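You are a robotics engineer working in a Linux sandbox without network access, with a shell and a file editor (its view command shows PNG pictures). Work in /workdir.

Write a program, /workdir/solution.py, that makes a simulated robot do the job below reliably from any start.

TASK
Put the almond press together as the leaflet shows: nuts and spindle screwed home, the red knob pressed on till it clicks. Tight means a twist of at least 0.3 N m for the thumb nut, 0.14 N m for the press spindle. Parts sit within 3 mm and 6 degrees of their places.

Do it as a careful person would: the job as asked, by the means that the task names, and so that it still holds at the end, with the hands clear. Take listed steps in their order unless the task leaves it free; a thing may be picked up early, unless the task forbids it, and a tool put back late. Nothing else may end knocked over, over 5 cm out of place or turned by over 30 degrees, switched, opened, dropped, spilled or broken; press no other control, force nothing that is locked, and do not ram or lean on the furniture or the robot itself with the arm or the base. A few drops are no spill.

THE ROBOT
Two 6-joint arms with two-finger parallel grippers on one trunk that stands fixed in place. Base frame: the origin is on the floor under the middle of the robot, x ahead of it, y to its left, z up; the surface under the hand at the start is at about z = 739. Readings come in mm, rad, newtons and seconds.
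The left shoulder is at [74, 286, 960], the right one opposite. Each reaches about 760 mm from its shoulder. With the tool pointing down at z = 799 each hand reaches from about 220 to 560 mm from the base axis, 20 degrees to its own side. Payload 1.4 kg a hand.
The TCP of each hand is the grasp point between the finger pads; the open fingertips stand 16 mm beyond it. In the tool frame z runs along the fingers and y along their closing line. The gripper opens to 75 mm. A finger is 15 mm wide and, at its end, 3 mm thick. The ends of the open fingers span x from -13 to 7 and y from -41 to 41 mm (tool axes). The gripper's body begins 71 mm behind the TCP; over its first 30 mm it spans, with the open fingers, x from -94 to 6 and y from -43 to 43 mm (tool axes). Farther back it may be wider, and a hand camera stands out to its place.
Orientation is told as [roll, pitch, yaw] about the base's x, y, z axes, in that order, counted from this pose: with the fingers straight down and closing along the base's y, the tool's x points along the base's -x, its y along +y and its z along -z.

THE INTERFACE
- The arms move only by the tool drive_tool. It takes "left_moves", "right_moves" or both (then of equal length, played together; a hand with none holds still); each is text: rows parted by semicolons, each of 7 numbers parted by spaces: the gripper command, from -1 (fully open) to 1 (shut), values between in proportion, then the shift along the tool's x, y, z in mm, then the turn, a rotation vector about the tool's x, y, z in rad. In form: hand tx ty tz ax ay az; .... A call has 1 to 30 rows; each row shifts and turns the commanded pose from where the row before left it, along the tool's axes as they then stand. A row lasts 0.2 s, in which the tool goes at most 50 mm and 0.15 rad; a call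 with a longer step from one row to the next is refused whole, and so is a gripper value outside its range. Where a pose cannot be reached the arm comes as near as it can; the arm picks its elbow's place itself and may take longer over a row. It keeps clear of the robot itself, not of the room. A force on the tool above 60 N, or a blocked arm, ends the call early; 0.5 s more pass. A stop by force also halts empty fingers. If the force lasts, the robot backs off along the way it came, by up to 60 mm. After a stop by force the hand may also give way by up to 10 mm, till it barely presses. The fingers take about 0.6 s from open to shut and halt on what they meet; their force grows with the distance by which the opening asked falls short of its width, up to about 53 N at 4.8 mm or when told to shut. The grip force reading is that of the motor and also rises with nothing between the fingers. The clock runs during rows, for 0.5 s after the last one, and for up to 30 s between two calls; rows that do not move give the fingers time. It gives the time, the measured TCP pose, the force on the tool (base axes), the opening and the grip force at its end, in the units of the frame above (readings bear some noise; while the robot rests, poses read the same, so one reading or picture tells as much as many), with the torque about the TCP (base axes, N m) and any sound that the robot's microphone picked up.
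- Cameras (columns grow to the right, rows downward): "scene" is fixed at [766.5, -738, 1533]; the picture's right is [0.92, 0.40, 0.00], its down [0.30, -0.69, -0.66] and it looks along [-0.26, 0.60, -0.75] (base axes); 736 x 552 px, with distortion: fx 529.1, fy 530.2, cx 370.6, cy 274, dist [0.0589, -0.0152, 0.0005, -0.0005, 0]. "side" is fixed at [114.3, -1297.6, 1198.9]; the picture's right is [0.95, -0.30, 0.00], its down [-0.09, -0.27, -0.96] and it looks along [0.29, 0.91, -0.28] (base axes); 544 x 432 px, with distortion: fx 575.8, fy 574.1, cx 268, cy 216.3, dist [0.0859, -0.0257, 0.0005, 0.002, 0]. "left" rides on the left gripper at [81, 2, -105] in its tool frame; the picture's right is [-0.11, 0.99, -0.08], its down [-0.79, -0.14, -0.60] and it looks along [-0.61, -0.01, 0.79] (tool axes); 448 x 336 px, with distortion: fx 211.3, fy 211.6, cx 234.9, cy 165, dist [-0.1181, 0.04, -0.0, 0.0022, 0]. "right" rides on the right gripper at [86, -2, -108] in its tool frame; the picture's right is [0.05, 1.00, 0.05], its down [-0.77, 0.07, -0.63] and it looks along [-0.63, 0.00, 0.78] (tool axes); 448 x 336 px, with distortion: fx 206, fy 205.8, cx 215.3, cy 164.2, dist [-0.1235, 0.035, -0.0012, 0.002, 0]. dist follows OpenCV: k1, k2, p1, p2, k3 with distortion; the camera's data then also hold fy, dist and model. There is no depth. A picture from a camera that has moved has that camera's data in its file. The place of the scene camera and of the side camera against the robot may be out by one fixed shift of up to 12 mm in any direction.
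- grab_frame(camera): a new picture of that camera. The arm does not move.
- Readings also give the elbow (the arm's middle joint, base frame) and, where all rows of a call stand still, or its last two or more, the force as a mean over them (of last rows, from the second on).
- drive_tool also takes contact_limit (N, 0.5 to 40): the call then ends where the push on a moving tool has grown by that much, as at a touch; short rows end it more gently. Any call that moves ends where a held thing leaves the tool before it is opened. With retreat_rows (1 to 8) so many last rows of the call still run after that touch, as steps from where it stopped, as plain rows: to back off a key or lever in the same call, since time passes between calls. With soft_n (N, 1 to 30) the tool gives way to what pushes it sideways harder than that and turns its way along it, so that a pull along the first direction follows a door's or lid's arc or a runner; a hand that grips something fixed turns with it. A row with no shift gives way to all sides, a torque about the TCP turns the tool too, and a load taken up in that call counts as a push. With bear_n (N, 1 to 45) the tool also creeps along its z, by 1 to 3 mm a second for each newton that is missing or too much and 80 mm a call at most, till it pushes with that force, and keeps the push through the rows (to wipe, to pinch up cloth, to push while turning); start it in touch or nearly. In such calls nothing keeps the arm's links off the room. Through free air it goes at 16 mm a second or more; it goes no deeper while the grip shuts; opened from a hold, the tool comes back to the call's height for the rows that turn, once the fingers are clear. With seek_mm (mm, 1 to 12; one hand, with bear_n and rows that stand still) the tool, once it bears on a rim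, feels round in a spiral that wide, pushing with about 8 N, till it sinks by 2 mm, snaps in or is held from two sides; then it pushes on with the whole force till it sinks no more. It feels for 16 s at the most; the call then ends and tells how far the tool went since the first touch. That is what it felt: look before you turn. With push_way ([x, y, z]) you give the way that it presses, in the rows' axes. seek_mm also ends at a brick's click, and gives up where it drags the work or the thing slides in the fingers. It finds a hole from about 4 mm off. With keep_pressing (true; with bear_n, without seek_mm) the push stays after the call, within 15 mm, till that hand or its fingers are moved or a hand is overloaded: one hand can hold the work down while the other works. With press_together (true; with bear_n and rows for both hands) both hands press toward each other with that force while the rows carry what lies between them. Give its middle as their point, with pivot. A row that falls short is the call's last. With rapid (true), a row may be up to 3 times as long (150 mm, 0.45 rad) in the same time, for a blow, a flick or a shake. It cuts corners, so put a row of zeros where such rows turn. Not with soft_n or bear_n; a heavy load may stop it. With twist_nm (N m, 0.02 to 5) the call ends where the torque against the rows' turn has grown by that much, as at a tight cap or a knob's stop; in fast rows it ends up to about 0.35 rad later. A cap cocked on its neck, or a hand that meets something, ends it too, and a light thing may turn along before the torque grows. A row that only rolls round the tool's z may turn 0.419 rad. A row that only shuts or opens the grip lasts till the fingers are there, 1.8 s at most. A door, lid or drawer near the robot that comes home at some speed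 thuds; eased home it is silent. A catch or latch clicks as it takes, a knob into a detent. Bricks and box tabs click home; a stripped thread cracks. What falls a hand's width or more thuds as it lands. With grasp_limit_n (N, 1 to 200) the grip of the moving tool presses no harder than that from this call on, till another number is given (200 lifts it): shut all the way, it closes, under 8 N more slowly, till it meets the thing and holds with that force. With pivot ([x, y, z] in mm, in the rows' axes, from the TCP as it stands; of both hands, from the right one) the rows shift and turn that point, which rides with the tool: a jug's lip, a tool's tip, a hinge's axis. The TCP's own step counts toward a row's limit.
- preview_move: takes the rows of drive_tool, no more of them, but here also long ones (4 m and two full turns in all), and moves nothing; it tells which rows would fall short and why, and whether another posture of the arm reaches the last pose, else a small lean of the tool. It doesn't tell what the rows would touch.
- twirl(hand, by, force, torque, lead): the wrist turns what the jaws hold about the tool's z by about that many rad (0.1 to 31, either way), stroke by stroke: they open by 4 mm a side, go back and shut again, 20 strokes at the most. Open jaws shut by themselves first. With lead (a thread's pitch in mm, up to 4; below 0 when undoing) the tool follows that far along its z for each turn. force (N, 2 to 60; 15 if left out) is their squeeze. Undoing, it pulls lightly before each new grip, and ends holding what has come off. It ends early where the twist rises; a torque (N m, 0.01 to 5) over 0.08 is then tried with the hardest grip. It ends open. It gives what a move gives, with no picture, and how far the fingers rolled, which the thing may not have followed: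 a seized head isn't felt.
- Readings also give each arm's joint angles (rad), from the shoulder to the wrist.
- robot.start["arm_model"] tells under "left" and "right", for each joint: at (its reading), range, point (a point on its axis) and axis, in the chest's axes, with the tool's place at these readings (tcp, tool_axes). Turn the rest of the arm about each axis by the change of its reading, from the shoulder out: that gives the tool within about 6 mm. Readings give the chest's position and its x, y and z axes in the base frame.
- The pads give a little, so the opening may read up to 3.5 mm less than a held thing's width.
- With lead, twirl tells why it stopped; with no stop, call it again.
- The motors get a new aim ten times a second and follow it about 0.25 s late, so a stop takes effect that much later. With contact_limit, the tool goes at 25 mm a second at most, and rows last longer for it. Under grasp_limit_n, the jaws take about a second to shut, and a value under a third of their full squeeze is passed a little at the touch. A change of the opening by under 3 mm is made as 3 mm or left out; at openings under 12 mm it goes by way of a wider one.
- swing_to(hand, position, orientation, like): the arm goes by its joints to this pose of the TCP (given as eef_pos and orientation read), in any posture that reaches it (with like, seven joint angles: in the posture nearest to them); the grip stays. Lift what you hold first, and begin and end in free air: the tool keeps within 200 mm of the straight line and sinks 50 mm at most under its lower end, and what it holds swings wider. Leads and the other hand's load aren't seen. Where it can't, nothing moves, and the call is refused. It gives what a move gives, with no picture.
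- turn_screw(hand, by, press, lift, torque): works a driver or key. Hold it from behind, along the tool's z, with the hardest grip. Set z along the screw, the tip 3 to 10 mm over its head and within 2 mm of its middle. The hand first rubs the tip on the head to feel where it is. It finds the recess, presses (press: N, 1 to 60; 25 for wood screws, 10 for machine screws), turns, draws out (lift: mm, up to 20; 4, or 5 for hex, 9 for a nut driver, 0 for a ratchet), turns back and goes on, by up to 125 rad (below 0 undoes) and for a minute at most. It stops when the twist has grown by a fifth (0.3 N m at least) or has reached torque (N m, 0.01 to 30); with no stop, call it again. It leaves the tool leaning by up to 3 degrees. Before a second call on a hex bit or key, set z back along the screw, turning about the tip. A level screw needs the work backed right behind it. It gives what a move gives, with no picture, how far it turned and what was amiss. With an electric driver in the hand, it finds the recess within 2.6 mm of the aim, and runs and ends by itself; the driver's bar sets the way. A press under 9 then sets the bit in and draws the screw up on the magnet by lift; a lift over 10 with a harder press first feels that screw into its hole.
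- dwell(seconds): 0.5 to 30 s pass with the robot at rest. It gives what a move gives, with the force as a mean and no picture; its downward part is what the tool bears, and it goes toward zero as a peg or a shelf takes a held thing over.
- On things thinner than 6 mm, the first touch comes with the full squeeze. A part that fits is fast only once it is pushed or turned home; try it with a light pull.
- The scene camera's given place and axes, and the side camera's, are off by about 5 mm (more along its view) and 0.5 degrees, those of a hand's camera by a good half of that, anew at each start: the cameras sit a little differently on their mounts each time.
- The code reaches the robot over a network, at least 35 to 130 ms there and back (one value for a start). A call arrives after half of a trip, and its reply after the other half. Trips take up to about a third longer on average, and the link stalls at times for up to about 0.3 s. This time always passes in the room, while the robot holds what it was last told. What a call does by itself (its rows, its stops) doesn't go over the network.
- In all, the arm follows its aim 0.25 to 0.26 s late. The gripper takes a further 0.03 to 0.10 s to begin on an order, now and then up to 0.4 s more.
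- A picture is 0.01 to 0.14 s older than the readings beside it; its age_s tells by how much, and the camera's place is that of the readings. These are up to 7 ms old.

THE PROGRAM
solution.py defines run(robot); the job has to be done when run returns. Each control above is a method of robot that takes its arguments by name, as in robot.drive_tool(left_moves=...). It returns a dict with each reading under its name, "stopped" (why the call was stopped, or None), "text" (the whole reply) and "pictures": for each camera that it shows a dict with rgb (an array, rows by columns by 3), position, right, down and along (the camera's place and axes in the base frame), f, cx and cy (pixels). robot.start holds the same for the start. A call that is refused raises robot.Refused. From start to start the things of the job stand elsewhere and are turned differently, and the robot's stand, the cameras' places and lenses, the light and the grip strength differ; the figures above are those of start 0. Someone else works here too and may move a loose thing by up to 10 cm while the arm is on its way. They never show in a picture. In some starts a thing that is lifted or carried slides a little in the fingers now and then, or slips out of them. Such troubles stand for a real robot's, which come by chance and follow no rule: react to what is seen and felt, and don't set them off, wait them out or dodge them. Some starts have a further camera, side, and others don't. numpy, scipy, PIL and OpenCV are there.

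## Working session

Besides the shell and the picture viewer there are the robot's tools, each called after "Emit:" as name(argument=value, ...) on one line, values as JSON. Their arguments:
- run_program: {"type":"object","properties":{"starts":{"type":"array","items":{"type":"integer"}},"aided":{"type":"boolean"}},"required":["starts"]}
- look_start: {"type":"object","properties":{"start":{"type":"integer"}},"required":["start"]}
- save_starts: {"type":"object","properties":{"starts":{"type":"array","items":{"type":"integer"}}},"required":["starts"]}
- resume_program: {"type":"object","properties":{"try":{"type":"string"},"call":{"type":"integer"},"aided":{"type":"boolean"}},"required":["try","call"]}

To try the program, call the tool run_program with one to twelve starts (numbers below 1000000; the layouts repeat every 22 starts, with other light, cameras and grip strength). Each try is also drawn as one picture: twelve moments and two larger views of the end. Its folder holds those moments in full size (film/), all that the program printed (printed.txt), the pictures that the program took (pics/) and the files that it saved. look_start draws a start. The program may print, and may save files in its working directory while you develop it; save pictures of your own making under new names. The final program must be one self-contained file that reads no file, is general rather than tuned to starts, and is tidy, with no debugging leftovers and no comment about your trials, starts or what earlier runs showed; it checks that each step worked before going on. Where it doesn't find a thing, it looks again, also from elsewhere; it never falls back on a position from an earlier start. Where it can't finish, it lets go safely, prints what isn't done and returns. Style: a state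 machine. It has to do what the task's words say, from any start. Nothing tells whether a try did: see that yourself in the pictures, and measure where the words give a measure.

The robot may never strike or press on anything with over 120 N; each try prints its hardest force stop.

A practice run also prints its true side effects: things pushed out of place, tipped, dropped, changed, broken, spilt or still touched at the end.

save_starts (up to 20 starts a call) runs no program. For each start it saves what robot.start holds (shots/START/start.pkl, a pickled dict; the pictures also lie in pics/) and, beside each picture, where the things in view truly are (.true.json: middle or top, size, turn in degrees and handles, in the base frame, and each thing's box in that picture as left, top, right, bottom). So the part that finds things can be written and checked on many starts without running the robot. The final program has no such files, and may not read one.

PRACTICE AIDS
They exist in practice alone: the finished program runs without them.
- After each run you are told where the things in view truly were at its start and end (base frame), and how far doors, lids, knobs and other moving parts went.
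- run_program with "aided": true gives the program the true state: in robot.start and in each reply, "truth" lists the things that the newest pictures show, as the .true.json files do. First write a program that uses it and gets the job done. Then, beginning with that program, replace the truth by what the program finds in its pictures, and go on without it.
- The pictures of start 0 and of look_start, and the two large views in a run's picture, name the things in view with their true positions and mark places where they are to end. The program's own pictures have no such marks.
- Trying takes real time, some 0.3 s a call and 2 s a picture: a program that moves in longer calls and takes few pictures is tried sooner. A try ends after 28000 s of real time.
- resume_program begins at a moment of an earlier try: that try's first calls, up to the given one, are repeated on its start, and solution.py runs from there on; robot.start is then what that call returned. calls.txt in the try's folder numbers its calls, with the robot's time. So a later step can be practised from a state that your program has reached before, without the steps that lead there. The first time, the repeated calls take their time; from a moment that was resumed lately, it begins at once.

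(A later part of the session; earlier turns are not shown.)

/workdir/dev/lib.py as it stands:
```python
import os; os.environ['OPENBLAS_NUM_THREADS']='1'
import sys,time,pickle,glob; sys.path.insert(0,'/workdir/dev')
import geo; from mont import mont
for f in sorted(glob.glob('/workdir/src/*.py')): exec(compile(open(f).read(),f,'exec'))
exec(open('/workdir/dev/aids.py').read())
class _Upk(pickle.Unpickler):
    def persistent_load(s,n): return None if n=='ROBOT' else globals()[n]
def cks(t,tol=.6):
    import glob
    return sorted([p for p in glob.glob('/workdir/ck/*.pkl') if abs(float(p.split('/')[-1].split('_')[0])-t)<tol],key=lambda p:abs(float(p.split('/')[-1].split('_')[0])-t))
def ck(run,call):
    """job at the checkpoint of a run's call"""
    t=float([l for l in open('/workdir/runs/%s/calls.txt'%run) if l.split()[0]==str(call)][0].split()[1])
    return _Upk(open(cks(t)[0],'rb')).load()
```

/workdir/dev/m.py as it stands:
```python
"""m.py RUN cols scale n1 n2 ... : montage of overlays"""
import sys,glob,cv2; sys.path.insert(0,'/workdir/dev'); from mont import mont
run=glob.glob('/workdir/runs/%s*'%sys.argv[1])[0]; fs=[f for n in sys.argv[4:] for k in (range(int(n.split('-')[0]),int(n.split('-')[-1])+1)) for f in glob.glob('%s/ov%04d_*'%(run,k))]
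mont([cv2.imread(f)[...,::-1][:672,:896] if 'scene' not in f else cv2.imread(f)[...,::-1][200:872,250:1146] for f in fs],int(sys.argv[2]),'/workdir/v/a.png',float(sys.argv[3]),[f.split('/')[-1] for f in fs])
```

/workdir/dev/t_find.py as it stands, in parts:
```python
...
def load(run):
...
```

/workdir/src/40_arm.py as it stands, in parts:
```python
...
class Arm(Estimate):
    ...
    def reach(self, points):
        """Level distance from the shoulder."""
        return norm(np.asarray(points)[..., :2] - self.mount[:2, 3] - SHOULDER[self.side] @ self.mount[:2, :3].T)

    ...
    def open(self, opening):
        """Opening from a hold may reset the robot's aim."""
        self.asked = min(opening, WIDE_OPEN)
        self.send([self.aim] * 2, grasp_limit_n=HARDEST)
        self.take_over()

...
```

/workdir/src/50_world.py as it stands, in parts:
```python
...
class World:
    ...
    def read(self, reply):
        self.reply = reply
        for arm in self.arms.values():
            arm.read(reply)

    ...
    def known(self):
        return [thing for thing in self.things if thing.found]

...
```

```bash
cd /workdir
cat runs/026_start104/printed.txt | cut -c1-200 | head; cat > /tmp/a.py <<'EOF'
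exec(open('/workdir/dev/lib.py').read())
R={}
for i in range(20):
    w=pickle.load(open(f'/workdir/cache/d{i}.pkl','rb'))[0]
    for t in w.known(): R.setdefault(t.kind,[]).append((int(min(a.reach(t.at) for a in w.arms.values())),i))
for k,v in R.items(): v.sort(); print(k,v[:3],v[-5:])
EOF
python3 /tmp/a.py; cat src/20_picture.py
```

```text
numpy/_core/fromnumeric.py:3860: RuntimeWarning: Mean of empty slice.
  return _methods._mean(a, axis=axis, dtype=dtype,
numpy/_core/_methods.py:144: RuntimeWarning: invalid value encountered in divide
  ret = ret.dtype.type(ret / rcount)
numpy/_core/_methods.py:136: RuntimeWarning: invalid value encountered in divide
  ret = um.true_divide(
solution.py:381: RuntimeWarning: invalid value encountered in subtract
  jumps = abs(depth[0] - depth[1]) > 12 * self.pixel
Not fitted: strainer, pan, sieve, basket, ram, cap, tube, tube, yoke, nut, nut, spindle, knob. Last trouble: the left arm is held back.
base [(379, 7), (401, 18), (440, 12)] [(506, 14), (507, 4), (518, 16), (533, 3), (563, 8)]
cup [(226, 1), (246, 18), (254, 15)] [(413, 2), (427, 6), (499, 4), (544, 12), (631, 9)]
strainer [(204, 13), (216, 0), (223, 4)] [(542, 15), (588, 6), (599, 9), (615, 11), (679, 16)]
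pan [(269, 12), (318, 6), (347, 8)] [(509, 9), (563, 2), (569, 16), (579, 18), (595, 5)]
sieve [(190, 7), (243, 0), (260, 18)] [(510, 15), (536, 2), (604, 17), (645, 12), (652, 5)]
basket [(284, 18), (300, 9), (322, 15)] [(558, 12), (571, 3), (578, 5), (599, 7), (637, 1)]
ram [(238, 13), (324, 19), (357, 16)] [(553, 17), (574, 15), (585, 6), (591, 14), (674, 11)]
cap [(242, 3), (253, 10), (254, 17)] [(452, 14), (488, 5), (532, 18), (541, 16), (641, 0)]
tube [(393, 5), (406, 4), (407, 5)] [(607, 13), (619, 14), (635, 11), (647, 13), (652, 11)]
yoke [(262, 5), (283, 4), (314, 9)] [(503, 11), (507, 14), (606, 3), (684, 15), (724, 17)]
nut [(184, 1), (225, 7), (231, 7)] [(481, 16), (482, 1), (482, 18), (560, 0), (657, 9)]
spindle [(181, 3), (196, 5), (346, 11)] [(605, 4), (633, 7), (682, 14), (695, 19), (722, 12)]
knob [(250, 15), (257, 16), (301, 11)] [(502, 13), (512, 9), (558, 10), (616, 6), (688, 7)]
holder [(407, 5), (420, 4), (431, 10)] [(582, 14), (589, 18), (593, 8), (607, 13), (635, 11)]
leaflet [(511, 8), (561, 4), (565, 18)] [(688, 11), (709, 1), (721, 14), (732, 5), (740, 9)]
# ---------------------------------------------------------------- pictures

# Log colours are compared as lightness, redness and yellowness; hue counts more than shade.
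OPPONENT = np.array([[0.33, 0.34, 0.33], [2.0, -2.0, 0.0], [1.0, 1.0, -2.0]], np.float32)
# Roughly how each stuff differs from a plain table top, in those terms.
TONES = np.array([
    [0.0, 0.0, 0.0], [-0.15, 0.3, 0.55], [0.05, 0.2, 1.2], [0.0, -0.1, -0.25], [-0.6, -0.85, -0.1],
    [-0.5, 1.6, 0.7], [-0.9, -0.07, -0.2], [0.0, -0.03, -0.1], [-0.3, -0.05, -0.1], [-0.7, -0.08, -0.3],
    [0.7, 0.0, 0.0]])


class Picture:
    """One camera picture with its lens."""

    def __init__(self, camera, data):
        self.camera = camera
        self.rgb = cv2.GaussianBlur(np.asarray(data["rgb"], np.float32), (0, 0), 0.6) + 12
        self.size = np.array(self.rgb.shape[1::-1])
        self.focus = np.array([data["f"], data.get("fy", data["f"])])
        self.centre = np.array([data["cx"], data["cy"]])
        self.lens = np.array(data.get("dist", np.zeros(5)), float)
        axes = np.array([data["right"], data["down"], data["along"]], float).T
        self.told = pose(Rotation.from_matrix(axes).as_matrix(), data["position"])
        self.slope_cache = {}

    def project(self, points):
        """Pixels of points given in the camera's axes."""
        x, y = np.clip(points[..., :2] / np.maximum(points[..., 2:], 1.0), -3, 3).T
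        k1, k2, p1, p2, k3 = self.lens
        r2 = x * x + y * y
        radial = 1 + r2 * (k1 + r2 * (k2 + r2 * k3))
        radial = np.where((r2 < 3) & (points[..., 2].T > 1), radial, 1e3)
        u = x * radial + 2 * p1 * x * y + p2 * (r2 + 2 * x * x)
        v = y * radial + 2 * p2 * x * y + p1 * (r2 + 2 * y * y)
        return np.array([u, v]).T * self.focus + self.centre

    def rays(self, pixels):
        flat = (np.asarray(pixels, float).reshape(-1, 1, 2) - self.centre) / self.focus
        xy = cv2.undistortPoints(flat, np.eye(3), self.lens).reshape(-1, 2)
        return unit(np.column_stack([xy, np.ones(len(xy))]))

    def within(self, pixels, border=0):
        return ((pixels >= border) & (pixels <= self.size - 1 - border)).all(-1)

    def sample(self, pixels):
        return cv2.remap(self.rgb, pixels.astype(np.float32), None, cv2.INTER_LINEAR,
                         borderMode=cv2.BORDER_REPLICATE)

    def sheen(self):
        """The same view, with lightness standing for glints and for lack of tint. Polished steel stands out in it."""
        twin, tones = copy.copy(self), np.log(self.rgb) @ OPPONENT.T
        light, tint = tones[..., 0].copy(), cv2.GaussianBlur(tones @ np.float32([0, 1.1, 2.7]), (0, 0), 0.5)
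        usual = cv2.medianBlur(np.uint8(np.clip(50 + 50 * tint, 0, 255)), 81) / np.float32(50) - 1
        glints = cv2.GaussianBlur(abs(light - cv2.GaussianBlur(light, (0, 0), 1.3)), (0, 0), 1.1)
        sheen = np.clip(usual - tint, -0.1, 1.0) + 0.7 * glints / (glints + 0.03)
        twin.rgb, twin.slope_cache = np.dstack([np.exp(sheen)] * 3), {}
        return twin

    def slopes(self, blur):
        """Per pixel, the colour step of an edge across the columns and across the rows."""
        if blur not in self.slope_cache:
            tone = cv2.GaussianBlur(np.log(self.rgb) @ OPPONENT.T, (0, 0), blur)
            gain = math.hypot(blur, 1.2) * 2.5 / 8
            self.slope_cache[blur] = np.concatenate(
                [cv2.Sobel(tone, -1, *way, scale=gain) for way in ((1, 0), (0, 1))], axis=2)
        return self.slope_cache[blur]


class Outline:
    """The edge points of a body that show from a camera pose, and the colour step due at each."""

    def __init__(self, picture, camera, body, screens, spacing=3.0):
        self.picture, eye = picture, camera[:3, 3]
        if body.solids is SHAPES["spindle"] and lean(body.T) > 1 and norm(body.middle - eye) > 250:
            self.picture, body = picture.sheen, Body(SPINDLE_CORE, body.T, body.scale)
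        self.pixel = norm(body.T[:3, 3] - eye) / picture.focus[0]
        points, tangents, curve = body.edges(eye, spacing * self.pixel)
        rays, ranges = unit(points - eye), norm(points - eye)
        across = np.cross(rays, tangents)
        facing = np.flatnonzero((norm(across) > 0.25) & (cast([body], eye, rays, 0.3)[0] > ranges - 1.0))
        keep = facing[picture.within(picture.project(apply(inv(camera), points[facing])), 3)]
        keep = keep[cast(screens, eye, rays[keep], 0.3)[0] > ranges[keep] - 1.0]
        self.shown = len(keep) / max(len(facing), 1)
        bodies = [body, *screens]
        aside = unit(across[keep]) / picture.focus[0]
        probes = unit(np.vstack([rays[keep] + k * aside for k in (-1.3, 1.3, -3.5, 3.5)]))
        depth, stuff, face = (a.reshape(4, -1) for a in cast(bodies, eye, probes))
        differs = stuff[0] != stuff[1]
        jumps = abs(depth[0] - depth[1]) > 12 * self.pixel
        real = differs | jumps | (face[0] != face[1])
        if body.solids[0].stuff != FINGER:
            real &= ~((stuff == FINGER) & (depth < ranges[keep])).any(0)
        keep = keep[real]
        self.points = body.local(points[keep])
        self.tangents = tangents[keep] @ body.T[:3, :3]
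        self.curve = curve[keep]
        self.stuff = stuff[:2, real]
        self.border = differs[real]
        due = TONES[self.stuff[1]] - TONES[self.stuff[0]]
        self.signed = norm(due) > 0.55
        self.due = np.where(self.signed[:, None], unit(due), [1.0, 0.0, 0.0])
        self.place(camera, body)

    def __len__(self):
        return len(self.points)

    def place(self, camera, body):
        """Projects the points anew. `flow` is how their pixels move as they shift in the room."""
        self.world = apply(body.T, self.points * body.scale)
        seen = apply(inv(camera), self.world)
        self.pixels = self.picture.project(seen)
        self.flow = np.stack([(self.picture.project(seen + 0.05 * axis) - self.pixels) / 0.05
                              for axis in camera[:3, :3]], axis=2)
        along = unit(np.einsum("nij,nj->ni", self.flow, self.tangents @ body.T[:3, :3].T))
        self.normals = along[:, ::-1] * [-1, 1]

    def motion(self, about):
        """Pixel motion (n, 2, 6) for a twist of the body about a point."""
        return np.concatenate([self.flow, np.cross((self.world - about)[:, None], self.flow)], axis=2)

    def growth(self, about):
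        """Pixel motion (n, 2, 1) as the body grows from a point."""
        return self.flow @ (self.world - about)[:, :, None]

    def score(self, pixels, blur, pick):
        """For trial pixels (trials, n, 2) of the picked points: how much each lies on a fitting edge."""
        slopes = self.picture.slopes(blur)
        u, v = np.clip(np.rint(pixels).astype(int), 0, self.picture.size - 1).transpose(2, 0, 1)
        weights = (self.normals[pick, :, None] * self.due[pick, None, :]).reshape(-1, 6).astype(np.float32)
        step = np.einsum("tnc,nc->tn", slopes[v, u], weights)
        step = np.where(self.signed[pick], step, abs(step))
        return step / (abs(step) + 0.5)

    def merit(self, moved):
        """How well the border runs along edges once its pixels are moved, give or take a pixel."""
        jolts = np.array(list(itertools.product((-1, 0, 1), repeat=2)))[:, None]
        u, v = np.clip(np.rint(self.pixels + moved + jolts).astype(int), 0, self.picture.size - 1).transpose(2, 0, 1)
        slopes = self.picture.slopes(1.0)[v, u].reshape(9, -1, 2, 3)
        across, along = (np.einsum("tnic,ni->tnc", slopes, way) for way in (self.normals, self.normals[:, ::-1] * [1, -1]))
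        step = np.where(self.signed, (across * self.due).sum(-1), norm(across))
        return ((step - norm(along)) / (norm(across) + norm(along) + 0.1))[:, self.border].mean(1).max()

    def match(self, reach):
        """Per point: how far along its normal the picture's edge lies, and how clear it is (0 to 1)."""
        offsets = np.arange(-reach - 1, reach + 1.01, 0.5)
        line = self.pixels[:, None] + offsets[:, None] * self.normals[:, None]
        along = (self.normals[:, ::-1] * [1, -1])[:, None]
        colours = sum(self.picture.sample(line + k * along) for k in (-1.1, 0, 1.1)) / 3
        level = colours[:, abs(offsets) < 2.6].mean(1, keepdims=True)
        steps = 3 * ((colours[:, 2:] - colours[:, :-2]) / level) @ OPPONENT.T
        strength = np.where(self.signed[:, None], np.einsum("nkc,nc->nk", steps, self.due), norm(steps))
        before, here, after = strength[:, :-2], strength[:, 1:-1], strength[:, 2:]
        offsets = offsets[2:-2]
        merit = np.where((here >= before) & (here > after), here, 0) * np.exp(-(offsets / reach) ** 2)
        at = (np.arange(len(merit)), merit.argmax(1))
        bend = np.minimum(before[at] - 2 * here[at] + after[at], -1e-6)
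        offset = offsets[at[1]] + np.clip(0.25 * (before[at] - after[at]) / bend, -0.25, 0.25)
        clear = np.where(merit[at] > 0, np.clip((here[at] - 0.08) / 0.3, 0, 1), 0)
        return offset, clear


def best_draw(outlines, motions, rng, roam=np.inf):
    """Searches errors of unit spread for those that lay the outlines best on the picture's edges.

    motions[i] (n, 2, d) is the pixel motion of outlines[i] for each of the d errors.
    The search spreads by `roam` pixels at most.
    """
    picks = []
    for outline in outlines:
        border = np.flatnonzero(outline.border)
        picks.append(rng.permutation(border)[:int(8 + 3 * math.sqrt(len(border)))])
    stacked = np.vstack([np.vstack(motion[pick]) for motion, pick in zip(motions, picks)])
    sway, ways = np.linalg.eigh(2 * stacked.T @ stacked / len(stacked))
    sway, ways = np.sqrt(sway[sway > 1.5]), ways[:, sway > 1.5]
    if not len(sway) or not roam:
        return np.zeros(len(ways))
    motions = [np.vstack(motion[pick] @ ways).T for motion, pick in zip(motions, picks)]
    roams = np.minimum(sway, roam)
    crowd = np.prod(1 + roams / 2)
    trials = 1.2 * roams / sway * rng.standard_normal((int(np.clip(60 * crowd, 100, 4000)), len(sway)))
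    for blur in (4.0, 4.0, 2.0, 2.0, 1.0, 1.0)[0 if crowd > 100 else 2 if crowd > 20 else 4:]:
        merit = sum(o.score(o.pixels[pick] + (trials @ motion).reshape(len(trials), -1, 2), blur, pick).sum(1)
                    for o, motion, pick in zip(outlines, motions, picks)) / (len(stacked) / 2)
        best = trials[np.argsort(0.002 * (trials ** 2).sum(1) - merit)[:15]]
        jitter = rng.standard_normal((60 * min(len(sway), 5), len(sway))) * np.minimum(0.5 * blur / sway, 0.5)
        trials = np.vstack([best, np.repeat(best, len(jitter) // 15, axis=0) + jitter])
    return ways @ best[0]
```

```bash
cd /workdir && python3 dev/m.py 026_start104 2 0.7 124 140 164 189
```

```text
(no output)
```

View /workdir/v/a.png

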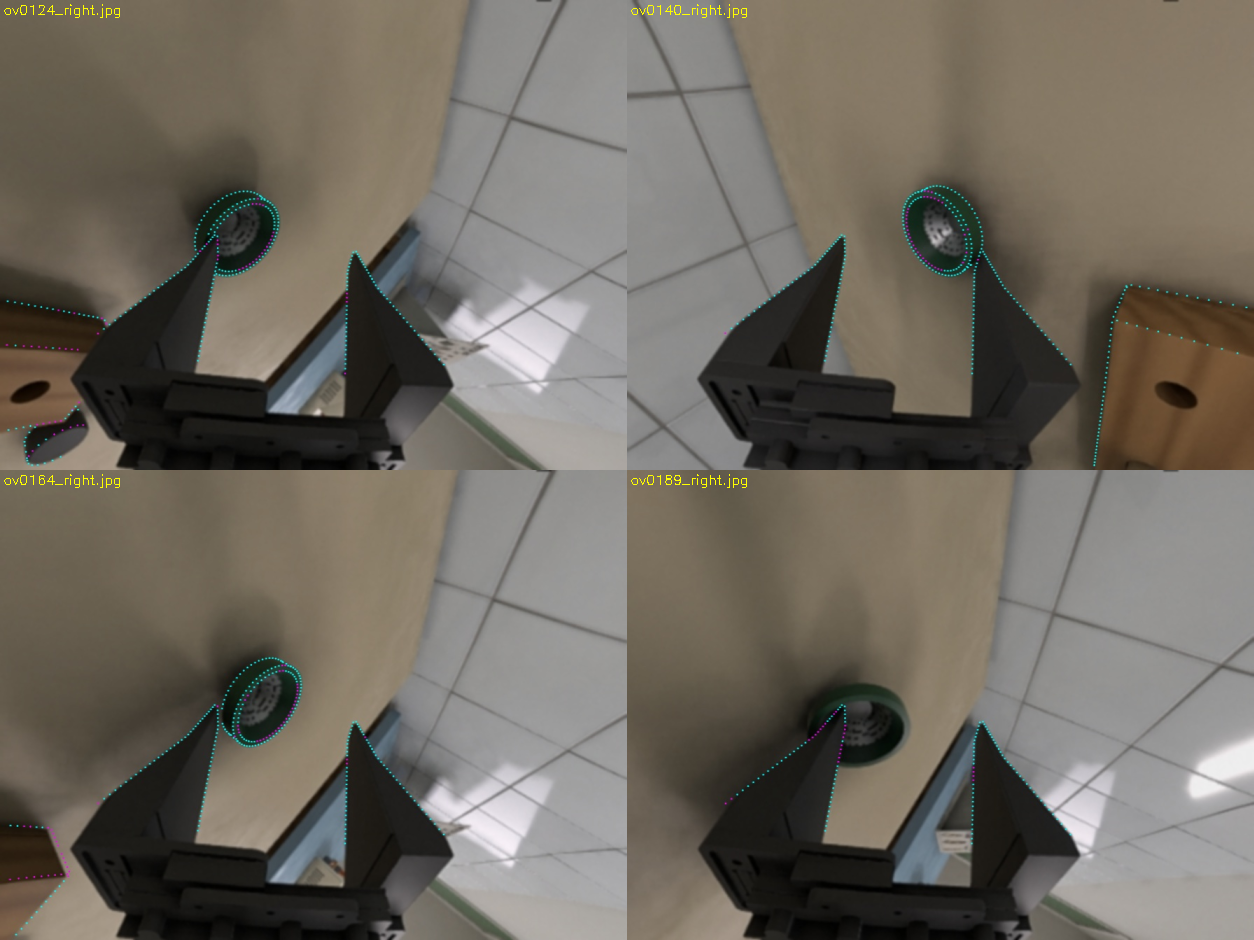

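```bash
cd /workdir && awk '$1>=189 && $1<=500' runs/026_start104/dev.log | grep -v "track\|look_at" | cut -c1-170 | head -70; cat src/60_finding.py
```

```text
 189   428  < still_there (False, 'strainer at [ 768. -518.  740.] lean 0.0 | relerr [11.1 -4.  -5.4] tilt 43 yaw -50.0/-0', 'size 0.989 level 740.4')
 189   428  > search strainer
 196   448   < weed missing ['strainer'] wrong []
 196   448   < weed missing ['strainer'] wrong []
 224   509    < weed missing ['strainer'] wrong []
 224   509    < weed missing ['strainer'] wrong []
 224   509    < weed missing ['strainer'] wrong []
 224   509   < survey size 0.989 level 740.0 base at [ 373. -141.  741.] lean 0.0 | relerr [ 6.7 -3.1 -3.3] tilt 0 yaw -74.0/-74
 224   509  < search strainer at [ 768. -518.  740.] lean 0.0 | relerr [12.2 -1.1 -5.4] tilt 44 yaw -55.0/0
 224   509 < draw_in want [ 720.7 -584.9]
 224   509 == make_room strainer (ck 224) cpu 57
 224   509 == look_round strainer (ck 224) cpu 57
 252   571  < weed missing ['strainer'] wrong []
 252   571  < weed missing ['strainer'] wrong []
 252   571  < weed missing ['strainer'] wrong []
 252   571 < survey size 0.990 level 740.3 base at [ 373. -142.  741.] lean 0.0 | relerr [ 7.2 -3.6 -2.8] tilt 0 yaw -74.0/-75
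 258   592 == recover strainer (ck 258) cpu 70
 258   592 > recover TROUBLE the left arm is held back
 260   593 == locate strainer (ck 260) cpu 70
 260   593 > search strainer
 267   613  < weed missing ['strainer'] wrong []
 267   613  < weed missing ['strainer'] wrong []
 294   668   < weed missing ['strainer'] wrong []
 294   668   < weed missing ['strainer'] wrong []
 294   668   < weed missing ['strainer'] wrong []
 294   668  < survey size 0.987 level 743.9 base at [ 373. -141.  745.] lean 0.0 | relerr [ 6.7 -3.1  0.5] tilt 0 yaw -74.0/-74
 294   668 < search strainer at [ 768. -518.  744.] lean 0.0 | relerr [12.1 -1.1 -5.3] tilt 44 yaw -55.0/0
 294   668 == make_room strainer (ck 294) cpu 83
 294   668 == look_round strainer (ck 294) cpu 83
 322   730  < weed missing ['strainer'] wrong []
 322   730  < weed missing ['strainer'] wrong []
 322   730  < weed missing ['strainer'] wrong []
 322   730 < survey size 0.988 level 743.1 base at [ 373. -141.  744.] lean 0.0 | relerr [ 7.1 -3.4 -0. ] tilt 0 yaw -74.0/-74
 337   768 == recover strainer (ck 337) cpu 96
 337   768 > recover TROUBLE the right arm is held back
 339   770 == locate strainer (ck 339) cpu 96
 339   770 > search strainer
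 345   784  < weed missing ['strainer'] wrong []
 345   784  < weed missing ['strainer'] wrong []
 363   824 == recover strainer (ck 363) cpu 98
 363   824 > recover TROUBLE the right arm is held back
 365   826 == locate strainer (ck 365) cpu 98
 365   826 > search strainer
 371   840  < weed missing ['strainer'] wrong []
 371   840  < weed missing ['strainer'] wrong []
 390   880 == recover strainer (ck 390) cpu 101
 390   880 > recover TROUBLE the right arm is held back
 392   881 == locate strainer (ck 392) cpu 101
 392   881 > search strainer
 398   897  < weed missing ['strainer'] wrong []
 398   897  < weed missing ['strainer'] wrong []
 426   958   < weed missing ['strainer'] wrong []
 426   958   < weed missing ['strainer'] wrong ['sieve', 'cap', 'tube', 'yoke', 'nut', 'spindle', 'holder', 'tube']
 426   958   < weed missing ['strainer'] wrong ['base', 'cup', 'sieve', 'knob']
 426   958  < survey size 0.987 level 746.6 base at [ 359. -114.  747.] lean 0.0 | relerr [-6.5 24.2  3.2] tilt 0 yaw -74.0/-74
 426   958 < search strainer at [ 768. -518.  747.] lean 0.0 | relerr [ 25.4 -28.3  -5.2] tilt 44 yaw -55.0/0
 426   958 == make_room strainer (ck 426) cpu 116
 426   958 == look_round strainer (ck 426) cpu 116
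 454  1023  < weed missing ['strainer'] wrong ['base', 'cup', 'pan', 'sieve', 'basket', 'ram', 'cap', 'tube', 'yoke', 'nut', 'spindle', 'knob', 'holder', 'tube', 'nut']
 454  1023  < weed missing ['strainer'] wrong ['base', 'cup', 'pan', 'sieve', 'basket', 'ram', 'cap', 'tube', 'yoke', 'nut', 'spindle', 'knob', 'holder', 'tube', 'nut']
 454  1023  < weed missing ['strainer'] wrong ['base', 'cup', 'pan', 'sieve', 'basket', 'ram', 'cap', 'tube', 'yoke', 'nut', 'spindle', 'knob', 'holder', 'tube', 'nut']
 454  1023 < survey size 0.990 level 742.8 base at [ 44. 781. 744.] lean 0.0 | relerr [-321.9  919.3   -0.4] tilt 0 yaw -74.0/-74
 460  1044 == recover strainer (ck 460) cpu 129
 460  1044 > recover TROUBLE the right arm is held back
 465  1051 == locate strainer (ck 465) cpu 129
 465  1051 > search strainer
 468  1059  < weed missing ['strainer'] wrong ['base', 'cup', 'pan', 'sieve', 'basket', 'ram', 'cap', 'tube', 'yoke', 'nut', 'spindle', 'knob', 'holder', 'tube', 'nut']
 468  1059  < weed missing [] wrong ['base', 'cup', 'strainer', 'pan', 'sieve', 'basket', 'ram', 'cap', 'tube', 'yoke', 'nut', 'spindle', 'knob', 'holder', 'tube', 'nut']
 468  1059 < search strainer at [519. 389. 742.] lean 0.0 | relerr [-7.4 -1.9 -6.7] tilt 44 yaw -55.0/0
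 468  1059 == make_room strainer (ck 467) cpu 130
# ---------------------------------------------------------------- finding things

CELL = 5.0
CELLS = np.stack(np.meshgrid(np.arange(80, 950, CELL), np.arange(-950, 850, CELL), indexing="ij"), -1)
TABLE_WIDTH, TABLE_DEPTH = 1300.0, 700.0
TONE_WEIGHTS = np.float32([1, 3, 2])
CORE = (abs(CELLS - [480, -50]) < [200, 480]).all(-1)

# For each kind, the boldest and largest first: the height and the half sides (or the radius) of the patch that it
# makes when seen from above, and the bearings to try it at.
ALL_ROUND = np.arange(24) * PI / 12
PATCHES = {
    "knob": (10, [27], [0]), "pan": (12, [46], ALL_ROUND), "yoke": (10, [94, 16], ALL_ROUND[:12]),
    "base": (30, [100, 100], ALL_ROUND), "leaflet": (0, [215, 70], np.radians(np.arange(-99, -80, 3))),
    "strainer": (18, [27], [0]), "holder": (20, [92, 28], ALL_ROUND[:12]), "tube": (0, [], [0]),
    "ram": (12, [33], [0]), "nut": (10, [14], [0]), "cap": (8, [16], [0]), "sieve": (3, [38], [0]),
    "basket": (30, [42], [0]), "cup": (20, [28], [0]), "spindle": (10, [40, 13], ALL_ROUND)}
BOLD = ("knob", "pan", "yoke", "base", "strainer", "nut")
CRISPNESS = {"leaflet": -1, "base": -0.05, "cap": 0.2, "knob": 0.1, "pan": 0.1, "sieve": 0.12, "basket": 0.06}
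SPINDLE_LYING = shift(z=10.7) @ pose(ry(math.radians(81.7))) @ shift(z=-40)
HOLDER_SEATS = [(x, 0, 4.8) for x in (-62.7, 0, 62.7)]


class View:
    """A picture with the readings that belong to it, for searching the table."""

    def __init__(self, world, camera):
        self.world, self.reply, self.picture = world, world.reply, world.picture(camera)
        self.settled = camera == "scene"
        self.fix()

    def fix(self):
        """Takes the camera's pose as now believed, and tells the picture's tones from the table's."""
        self.camera, self.robot = self.world.cameras[self.picture.camera].T, self.world.robot_bodies()
        tones = np.log(self.picture.rgb) @ OPPONENT.T
        self.busy = cv2.GaussianBlur(norm(self.picture.slopes(1.0)[..., ::3]), (0, 0), 1.5)
        pixels, shows = self.cells(0)
        core = shows & CORE
        u, v = (pixels[core] if core.sum() > 100 else pixels[shows]).astype(int).T
        plain = self.busy[v, u] <= np.median(self.busy[v, u])
        self.tones = tones - np.median(tones[v[plain], u[plain]], axis=0)

    def screens(self):
        return self.robot + [thing.body() for thing in self.world.known()]

    def cells(self, height):
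        """Where the cells of a level plane show in the picture, and which do so apart from all that is known."""
        picture = self.picture
        points = np.dstack([CELLS, np.full(CELLS.shape[:2], self.world.level + height)])
        pixels = np.ascontiguousarray(picture.project(apply(inv(self.camera), points)), np.float32)
        grid = np.stack(np.meshgrid(*(np.arange(2, n + 3, 5) for n in picture.size)), -1)
        ranges = cast(self.screens(), self.camera[:3, 3], picture.rays(grid) @ self.camera[:3, :3].T, -9.0)[0]
        u, v = (np.clip(pixels, 0, picture.size - 1) // 5).astype(int).transpose(2, 0, 1)
        return pixels, picture.within(pixels, 2) & (ranges > 1e5).reshape(grid.shape[:2])[v, u]

    def oddness(self):
        """For each pixel, how unlike the bare table it is (0 to 1)."""
        return np.minimum(np.maximum(self.busy / 0.25, norm(self.tones * TONE_WEIGHTS)), 1)

    def likeness(self, stuff):
        """For each pixel, how much it looks like some stuff (0 to 1)."""
        tone = np.float32(TONES[stuff])
        if norm(tone) < 0.55:
            return self.oddness()
        share = self.tones @ tone / (tone @ tone)
        astray = norm(self.tones - share[..., None] * tone) / (0.25 + 0.5 * norm(self.tones))
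        return np.clip(1.3 * share, 0, 1) * np.exp(-astray ** 2)


def overhead(views, height, measure):
    """A measure of the views' pixels, as a mean over the cells of a level plane, and which cells were seen."""
    total, count = np.zeros((2, *CELLS.shape[:2]), np.float32)
    for view in views:
        pixels, shows = view.cells(height)
        total += shows * cv2.remap(measure(view), pixels, None, cv2.INTER_LINEAR)
        count += shows
    return total / np.maximum(count, 1), count > 0


class Top:
    """The table's top, from the straight steps in tone that its near edge and its ends make."""

    def __init__(self, views):
        oddness, seen = overhead(views, 0, View.oddness)
        tones = (overhead(views, 0, lambda view: view.tones @ weights)[0] for weights in np.diag(TONE_WEIGHTS))
        blurred = [ndimage.gaussian_filter(cells, 1.5) for cells in (1.0 * seen, *tones)]
        slopes = np.array(np.gradient(blurred[1:] / (blurred[0] + 1e-3), axis=(1, 2))) * ndimage.binary_erosion(seen)
        places = np.arange(-1100, 1100, CELL)

        def rises(across, chosen, slope_across, slope_along):
            edges = np.clip((slope_across - 2 * slope_along) / 0.03, 0, 1)
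            edge, odd, count = (np.histogram(across[chosen], places, weights=cells[chosen])[0]
                                for cells in (edges, oddness, 1.0 * seen))
            outer, inner = (np.mean([np.roll(odd / np.maximum(count, 1), -k) for k in steps], axis=0)
                            for steps in (range(1, 4), range(-9, -2)))
            return edge * (0.25 + np.maximum(outer - 1.5 * inner, 0))

        fits = []
        for yaw in np.radians(np.arange(-30, 31)):
            u, v = np.moveaxis(CELLS @ rz(yaw)[:2, :2], -1, 0)
            slope_u, slope_v = norm(np.einsum("dcxy,de->exyc", slopes, rz(yaw)[:2, :2]))
            near_rises = rises(-u, abs(v - v[CORE].mean()) < 550, slope_u, slope_v) * (abs(places[1:] + 220) < 120)
            near = -places[near_rises.argmax()]
            left, right = (rises(s * v, abs(u - near - 250) < 230, slope_v, slope_u) for s in (1, -1))
            widths = places[1:, None] + places[1:]
            ends = (left[:, None] + right) * (abs(widths - TABLE_WIDTH) < 0.05 * TABLE_WIDTH)
            i, j = np.unravel_index(ends.argmax(), ends.shape)
            fits.append((near_rises.max() + ends.max(), yaw, near, places[i], -places[j]))
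        _, self.yaw, self.near, self.left, self.right = max(fits)

    def walls(self):
        """What may stand beyond the table's ends and its back."""
        back, high = self.near + TABLE_DEPTH, (0, 2000)
        spans = (((0, back), (self.left, self.left + 200)), ((self.near, back), (self.right - 250, self.right - 50)),
                 ((back, back + 200), (self.right, self.left)))
        return [Body([box(TABLE, *span, high, False)], pose(rz(self.yaw))) for span in spans]

    def inside(self, points):
        """How far points lie within the top's edges."""
        u, v = np.moveaxis(np.asarray(points)[..., :2] @ rz(self.yaw)[:2, :2], -1, 0)
        return np.min([u - self.near, self.near + TABLE_DEPTH - u, self.left - v, v - self.right], axis=0)


def likely_poses(world, views, kind):
    """Poses on the table at which a patch of this kind's colour and size stands out most."""
    height, halves, yaws = PATCHES[kind]
    like, seen = overhead(views, height, lambda view: view.likeness(SHAPES[kind][0].stuff))
    n = round(norm(halves) / CELL) + 6
    around = CELL * np.stack(np.mgrid[-n:n + 1, -n:n + 1], -1)
    resting = {"spindle": SPINDLE_LYING, "leaflet": shift(y=-halves[-1])}.get(kind, np.eye(4))
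    on_top = world.top.inside(CELLS) > -25
    if kind == "leaflet":
        on_top, yaws = (world.top.inside(CELLS) > 100) & (world.top.inside(CELLS - [450, 0]) > 0), yaws + world.top.yaw
    for yaw in yaws:
        local = around @ rz(yaw)[:2, :2]
        beyond = norm(around) - halves if len(halves) == 1 else (abs(local) - halves).max(-1)
        inner, outer = np.float32(beyond <= 1), np.float32((beyond > 1) & (beyond < 27))
        if kind == "leaflet":
            outer *= local[..., 1] < -20
        like_in, like_out, seen_in, seen_out = (cv2.filter2D(np.float32(cells), -1, kernel / kernel.sum())
                                                for cells in (like, seen) for kernel in (inner, outer))
        merit = on_top * (like_in / (seen_in + 0.3) - (like_out + 0.02) / (seen_out + 0.05))
        for _ in range(8 if len(yaws) == 1 else 3 if kind == "spindle" else 1):
            spot = CELLS[np.unravel_index(merit.argmax(), merit.shape)]
            yield merit.max(), pose(rz(yaw), [*spot, world.level]) @ resting
            merit[norm(CELLS - spot) < 35] = 0


class Guess:
    """A pose at which a thing might be, and how well the views bear it out."""

    def __init__(self, thing, T, views, patch=0.0, size=None):
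        self.thing, self.T, self.views, self.patch, self.merit = thing, T, views, patch, 0.0
        self.size = size or thing.scale.value[0]

    def outlines(self):
        body = Body(self.thing.body(self.T).solids, self.T, self.size)
        near = [view for view in self.views if view.picture.within(
            view.picture.project(apply(inv(view.camera), body.middle)), -0.5 * body.extent)]
        outlines = {view: Outline(view.picture, view.camera, body, view.known) for view in near}
        return {view: outline for view, outline in outlines.items() if outline.border.sum() >= 6}

    def best_views(self, count):
        outlines = self.outlines()
        return sorted(outlines, key=lambda view: -outlines[view].border.sum() * outlines[view].shown ** 2)[:count]

    def improve(self, views, across, turn, growth, rng):
        """Takes the pose and size nearby that fit some views best."""
        self.views, self.merit = views, 0.0
        outlines = list(self.outlines().values())
        if outlines:
            sigmas = np.array([across, across, 0, 0, 0, turn, growth])
            modes = np.diag(sigmas)[:, sigmas > 0]
            motions = [np.dstack([outline.motion(self.T[:3, 3]), outline.growth(self.T[:3, 3])]) @ modes for outline in outlines]
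            drawn = best_draw(outlines, motions, rng)
            self.T, self.size = nudge(self.T, modes[:6] @ drawn), self.size * (1 + modes[6] @ drawn)
            weights = np.array([outline.shown ** 2 for outline in outlines])
            merits = [outline.merit(motion @ drawn) for outline, motion in zip(outlines, motions)]
            self.edge = weights @ merits / (weights.sum() + 0.2)
            self.merit = self.edge + 0.3 * self.patch
        return self


def find(world, thing, views, least):
    """Looks for a thing all over the table, and notes where it is if a guess has at `least` this merit."""
    rng, holder = world.rng, world.the("holder")
    turn, growth = 0.06 * (len(PATCHES[thing.kind][2]) > 1), 0.04 * (thing.kind == "leaflet")
    if thing.kind == "tube":
        likely, doubt = [(0.5, holder.point(*seat)) for seat in HOLDER_SEATS if holder.found], 2
    else:
        likely, doubt = list(likely_poses(world, views, thing.kind)), 16 if turn else 7
    likely = [(patch, T) for patch, T in likely if patch > 0.03 and not overlaps(world, thing, T, -8)]
    likely = [(patch, T) for patch, T in likely if patch > 0.3 * max(patch for patch, _ in likely)]
    if not turn and thing.kind != "tube":
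        likely += [(patch, pose(p=16 * heading(k * PI / 2)) @ T) for patch, T in likely[:2] for k in range(4)]
    for view in views:
        view.known = view.screens()
    guesses, chosen = [], {}
    for patch, T in likely:
        cell = tuple(thing.body(T).middle[:2] // 60)
        if cell not in chosen:
            chosen[cell] = Guess(thing, T, views).best_views(6)
        guesses.append((Guess(thing, T, views, patch).improve(chosen[cell][:2], doubt, 1.5 * turn, growth, rng), chosen[cell]))
    guesses = [pair for pair in guesses if not overlaps(world, thing, pair[0].T)]
    guesses = [guess.improve(shown, 2 + 100 * growth, turn / 3, growth / 2, rng)
               for guess, shown in sorted(guesses, key=lambda pair: -pair[0].merit)[:5]]
    best = max(guesses, key=lambda guess: guess.merit, default=None)
    for step in (30, 14) if best and thing.kind == "leaflet" else ():  # its pictures' frames look like its edges
        guesses = [Guess(thing, best.T @ shift(k * step), views, best.patch, size).improve(best.views, 7, 0.02, 0.015, rng)
                   for k in range(-6, 7) for size in (0.95, 1, 1.055)]
        best = max(best, *guesses, key=lambda guess: guess.merit)
    thing.guesses = guesses
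    if best and best.merit >= least + CRISPNESS.get(thing.kind, 0):
        thing.put(world.table, best.T, flat(60, turn))
        thing.found, thing.scale.value = True, np.array([best.size])
    return thing.found


def overlaps(world, thing, T, room=-2.0):
    body = thing.body(T)
    points = body.middle[None] if thing.kind in ("tube", "leaflet") else np.vstack([body.middle, body.skin()])
    return any(other.distance(points).min() < room or norm(other.middle - body.middle) < 25
               for other in (other.body() for other in world.known()))


def calibrate(world, views):
    """Fits the known things to the views, which tells how the cameras and the arms truly stand.

    Returns each thing's qualities of fit.
    """
    now, record = world.reply, collections.defaultdict(list)
    if any(view.settled for view in views if view.picture.camera != "scene"):
        world.belief.spread *= 2  # the same pictures must not count twice
    for view in views:
        world.read(view.reply)
        arm = world.arms.get(view.picture.camera)
        if arm:
            world.fit(view.picture, [Finger(arm, s) for s in (-1, 1)])
        before = world.belief.save()
        qualities = world.anchor(view.picture, roam=0 if view.settled else np.inf)
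        weights = [3 if thing.kind == "base" else 1 for thing in qualities]
        if np.dot(weights, [quality - 0.5 for quality in qualities.values()]) < 0.6:
            world.belief.restore(before)
        else:
            view.settled = True
            for thing, quality in qualities.items():
                record[thing].append(quality)
    for view in views:
        world.read(view.reply)
        view.fix()
    world.read(now)
    return record


def weed(world, views):
    """Forgets the loose things that the views do not bear out."""
    for thing, qualities in calibrate(world, views).items():
        if thing.parent is world.table and np.mean(qualities) < 0.36:
            thing.found = False


def missing(world, kinds=tuple(PATCHES)):
    return [thing for kind in kinds for thing in world.all(kind) if not thing.found]


def make_out(world, views):
    """Finds the bold things in the fixed camera's views, sets the other views by them, and finds the rest."""
    def richness(view):
        shown = sum(Outline(view.picture, view.camera, thing.body(), view.robot).shown for thing in world.known())
        return shown + 100 * (view.picture.camera == "scene")

    for cameras, kinds, least in (("scene", BOLD, 0.42), ("scene left right", PATCHES, 0.36),
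                                  ("scene left right", PATCHES, 0.26)):
        if missing(world, kinds):
            world.top = Top([view for view in views if view.picture.camera != "side"])
            world.walls = world.top.walls()
            for thing in missing(world, kinds):
                find(world, thing, [view for view in views if view.picture.camera in cameras], least)
            weed(world, sorted(views, key=richness, reverse=True))
```

```bash
cd /workdir && cat src/30_belief.py src/85_fastening.py; cat dev/ed.py
```

```text
# ---------------------------------------------------------------- what is known, and how well

class Belief:
    """A Kalman filter. Each member has a `value` and owns a `span` of the errors."""

    def __init__(self):
        self.members = []
        self.spread = np.zeros((0, 0))

    def __len__(self):
        return len(self.spread)

    def correct(self, errors):
        for member in self.members:
            member.correct(errors[member.span])

    def save(self):
        return [member.value for member in self.members], self.spread.copy()

    def restore(self, saved):
        for member, value in zip(self.members, saved[0]):
            member.value = value
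        self.spread = saved[1].copy()

    def modes(self, link):
        """Independent errors of unit spread, as columns, that account for all that `link` measures."""
        values, axes = np.linalg.eigh(self.spread)
        root = axes * np.sqrt(np.maximum(values, 0))
        _, sizes, ways = np.linalg.svd(link @ root, full_matrices=False)
        return root @ ways[sizes > 1e-6].T


class Estimate:
    """Some numbers in the filter."""

    def __init__(self, belief, value, sigmas):
        self.belief, self.value = belief, value
        self.span = slice(len(belief), len(belief) + len(sigmas))
        belief.members.append(self)
        belief.spread = np.pad(belief.spread, (0, len(sigmas)))
        self.loosen(sigmas)

    def correct(self, error):
        self.value = self.value + error

    def loosen(self, sigmas, keep=1.0):
        """Keeps a share of the old error and adds a new one, given by its sigmas or by its modes as columns."""
        spread, keep = self.belief.spread, np.broadcast_to(keep, len(sigmas))
        spread[self.span] *= keep[:, None]
        spread[:, self.span] *= keep
        modes = np.diag(sigmas) if np.ndim(sigmas) == 1 else sigmas
        spread[self.span, self.span] += modes @ modes.T

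    def link(self, columns):
        """Columns for this estimate's errors, set among zeros for all the others."""
        whole = np.zeros((len(columns), len(self.belief)))
        whole[:, self.span] = columns
        return whole


def turn_twists(points, axes):
    """Twists about the origin, as columns, of unit turns about lines."""
    return np.vstack([np.cross(points, axes).T, axes.T])


def pose_twists(axes, point):
    return np.hstack([np.vstack([axes, 0 * axes]), turn_twists(point, axes.T)])


class Frame(Estimate):
    """A pose in a parent frame."""

    def __init__(self, belief, parent, local, sigmas):
        super().__init__(belief, local, sigmas)
        self.parent = parent

    @property
    def T(self):
        return self.parent.T @ self.value if self.parent else self.value

    def correct(self, error):
        self.value = nudge(self.value, error)

    def twists(self):
        if not self.parent:
            return self.link(pose_twists(np.eye(3), self.T[:3, 3]))
        return self.parent.twists() + self.link(pose_twists(self.parent.T[:3, :3], self.T[:3, 3]))

    def put(self, parent, T, sigmas):
        """Starts afresh at the pose T in the room, riding on `parent` from now on."""
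        self.parent, self.value = parent, inv(parent.T) @ T
        self.loosen(sigmas, keep=0.0)
# ---------------------------------------------------------------- screwing and pressing

# For each threaded part: where the pads bite on it, its pitch, its way from the thread's start to home,
# the twist (N m) that counts as tight, and the twist to stop at.
Thread = collections.namedtuple("Thread", "bite pitch travel tight enough")
THREADED = {"nut": Thread(12.5, 1.25, 8.7, 0.3, 0.5), "spindle": Thread(63.5, 3.0, 9.5, 0.14, 0.3)}
STROKE = 1.7


class Screwing:
    """Turns a part down its thread from above, stroke by stroke."""

    def __init__(self, world, thing):
        self.world, self.thing, self.thread = world, thing, THREADED[thing.kind]
        self.arm = min(world.arms.values(), key=lambda arm: abs(arm.reach(thing.at) - 300))
        self.toward = bearing(thing.at - SHOULDER[self.arm.side])
        self.gape = HOLDS[thing.kind].width + 20
        self.advance = self.thread.pitch * STROKE / PI

    def tool(self, roll, lift=0.0):
        """The tool's pose at a roll of the wrist, as upright as the wrist can bend."""
        R = hand_axes(self.toward, np.arange(0, 0.25, 0.005), roll)
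        poses = pose(R, self.thing.at + UP * (self.thread.bite * self.world.size + lift) - R @ BITE)
        return poses[np.isnan(self.arm.solve(poses)[:, 0]).argmin()]

    def left(self):
        """How far (mm) the part seems to be from home."""
        return self.thing.at[2] - self.thing.seat.pose(-self.thread.travel)[2, 3]

    def roll(self, end, step=0.125, sink=0.0):
        start = self.angle()
        shares = np.linspace(0, 1, 2 + int(abs(end - start) / step))[1:]
        poses = [self.tool(start + share * (end - start), -share * sink) for share in shares]
        self.arm.follow(self.arm.through(poses), settle=0, touching=True)

    def angle(self):
        return rotvec(hand_axes(self.toward).T @ self.arm.T[:3, :3])[2]

    def twist(self):
        """The torque against the wrist's turn, with its own friction."""
        return self.world.reply[f"{self.arm.side}_wrist_torque"][2]

    def shut(self, squeeze):
        self.arm.shut(squeeze)
        if abs(self.arm.opening - HOLDS[self.thing.kind].width * self.world.size) > 4:
            raise Trouble(f"the jaws missed the {self.thing.kind}")

    def come(self):
        arm = self.arm
        make_way(arm)
        arm.asked = self.gape
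        travel(arm, arm.through([self.tool(-STROKE, 25)])[0])
        watch_press(self.world, [arm.side, "scene"])
        arm.move(self.tool(-STROKE), speed=30.0, within=2.0)

    def go_back(self, sunk):
        """Lets go of the part, which should have gone down by so much, and winds the wrist back."""
        self.thing.correct(np.array([0, 0, -sunk, 0, 0, 0]))
        self.thing.loosen(flat(0.1, height=0.3 * self.thread.pitch, tip=0.003))
        self.arm.open(self.gape)
        self.roll(-STROKE)
        watch_press(self.world, [self.arm.side])

    def stroke(self):
        """One quick turn of the wrist, with a squeeze so light that the pads slip once the part is home."""
        self.shut(14)
        with contextlib.suppress(Slip):
            self.roll(STROKE, sink=self.advance + 0.5)
        self.go_back(self.advance)

    def tighten(self):
        """Turns in small steps with the hardest grip. Gives the greatest twist that the part has taken."""
        self.roll(0.1 - STROKE, 0.025)
        friction, most, asked = np.clip(self.twist(), 0.07, 0.15), 0.0, self.angle()
        self.shut(HARDEST)
        with contextlib.suppress(Slip):
            while asked < STROKE and most < self.thread.enough:
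                asked += 0.035 if self.twist() - friction > 0.06 or asked < 0.25 - STROKE else 0.12
                self.roll(asked, 0.05)
                most = max(most, self.twist() - friction)
            self.arm.relax()
        self.go_back(self.advance * (asked + STROKE) / (2 * STROKE))
        return most


def press_on(world, thing):
    """Presses a part down with the shut fingertips, harder and harder. True once it has clicked."""
    arm = min(world.arms.values(), key=lambda arm: arm.reach(thing.at))

    def tool(height):
        # At this tilt the push runs through the wrist.
        R = hand_axes(bearing(thing.at - SHOULDER[arm.side]), 0.17)
        return pose(R, thing.point(z=15)[:3, 3] + height * UP - R @ [6, 0, 15])

    make_way(arm)
    arm.asked = 8.0
    travel(arm, arm.through([tool(15)])[0])
    watch_press(world, [arm.side, "scene"])
    arm.move(tool(4), speed=20.0, within=2.0)
    arm.follow(arm.line(tool(-2), 10.0), touching=True)
    for force in range(8, 50, 8):
        if "snap" not in world.heard:
            arm.follow(arm.through([tool(-3)] * 4), wrench=np.array([0, 0, -force, 0, 0, 0]))
    arm.relax()
    withdraw(arm, 25)
    return "snap" in world.heard
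def sub(f,a,b,n=1):
    f=f if f[0]=='/' else '/workdir/'+f; s=open(f).read(); assert a in s,(f,a); assert n!=1 or s.count(a)==1,('many',f,a); open(f,'w').write(s.replace(a,b))
```

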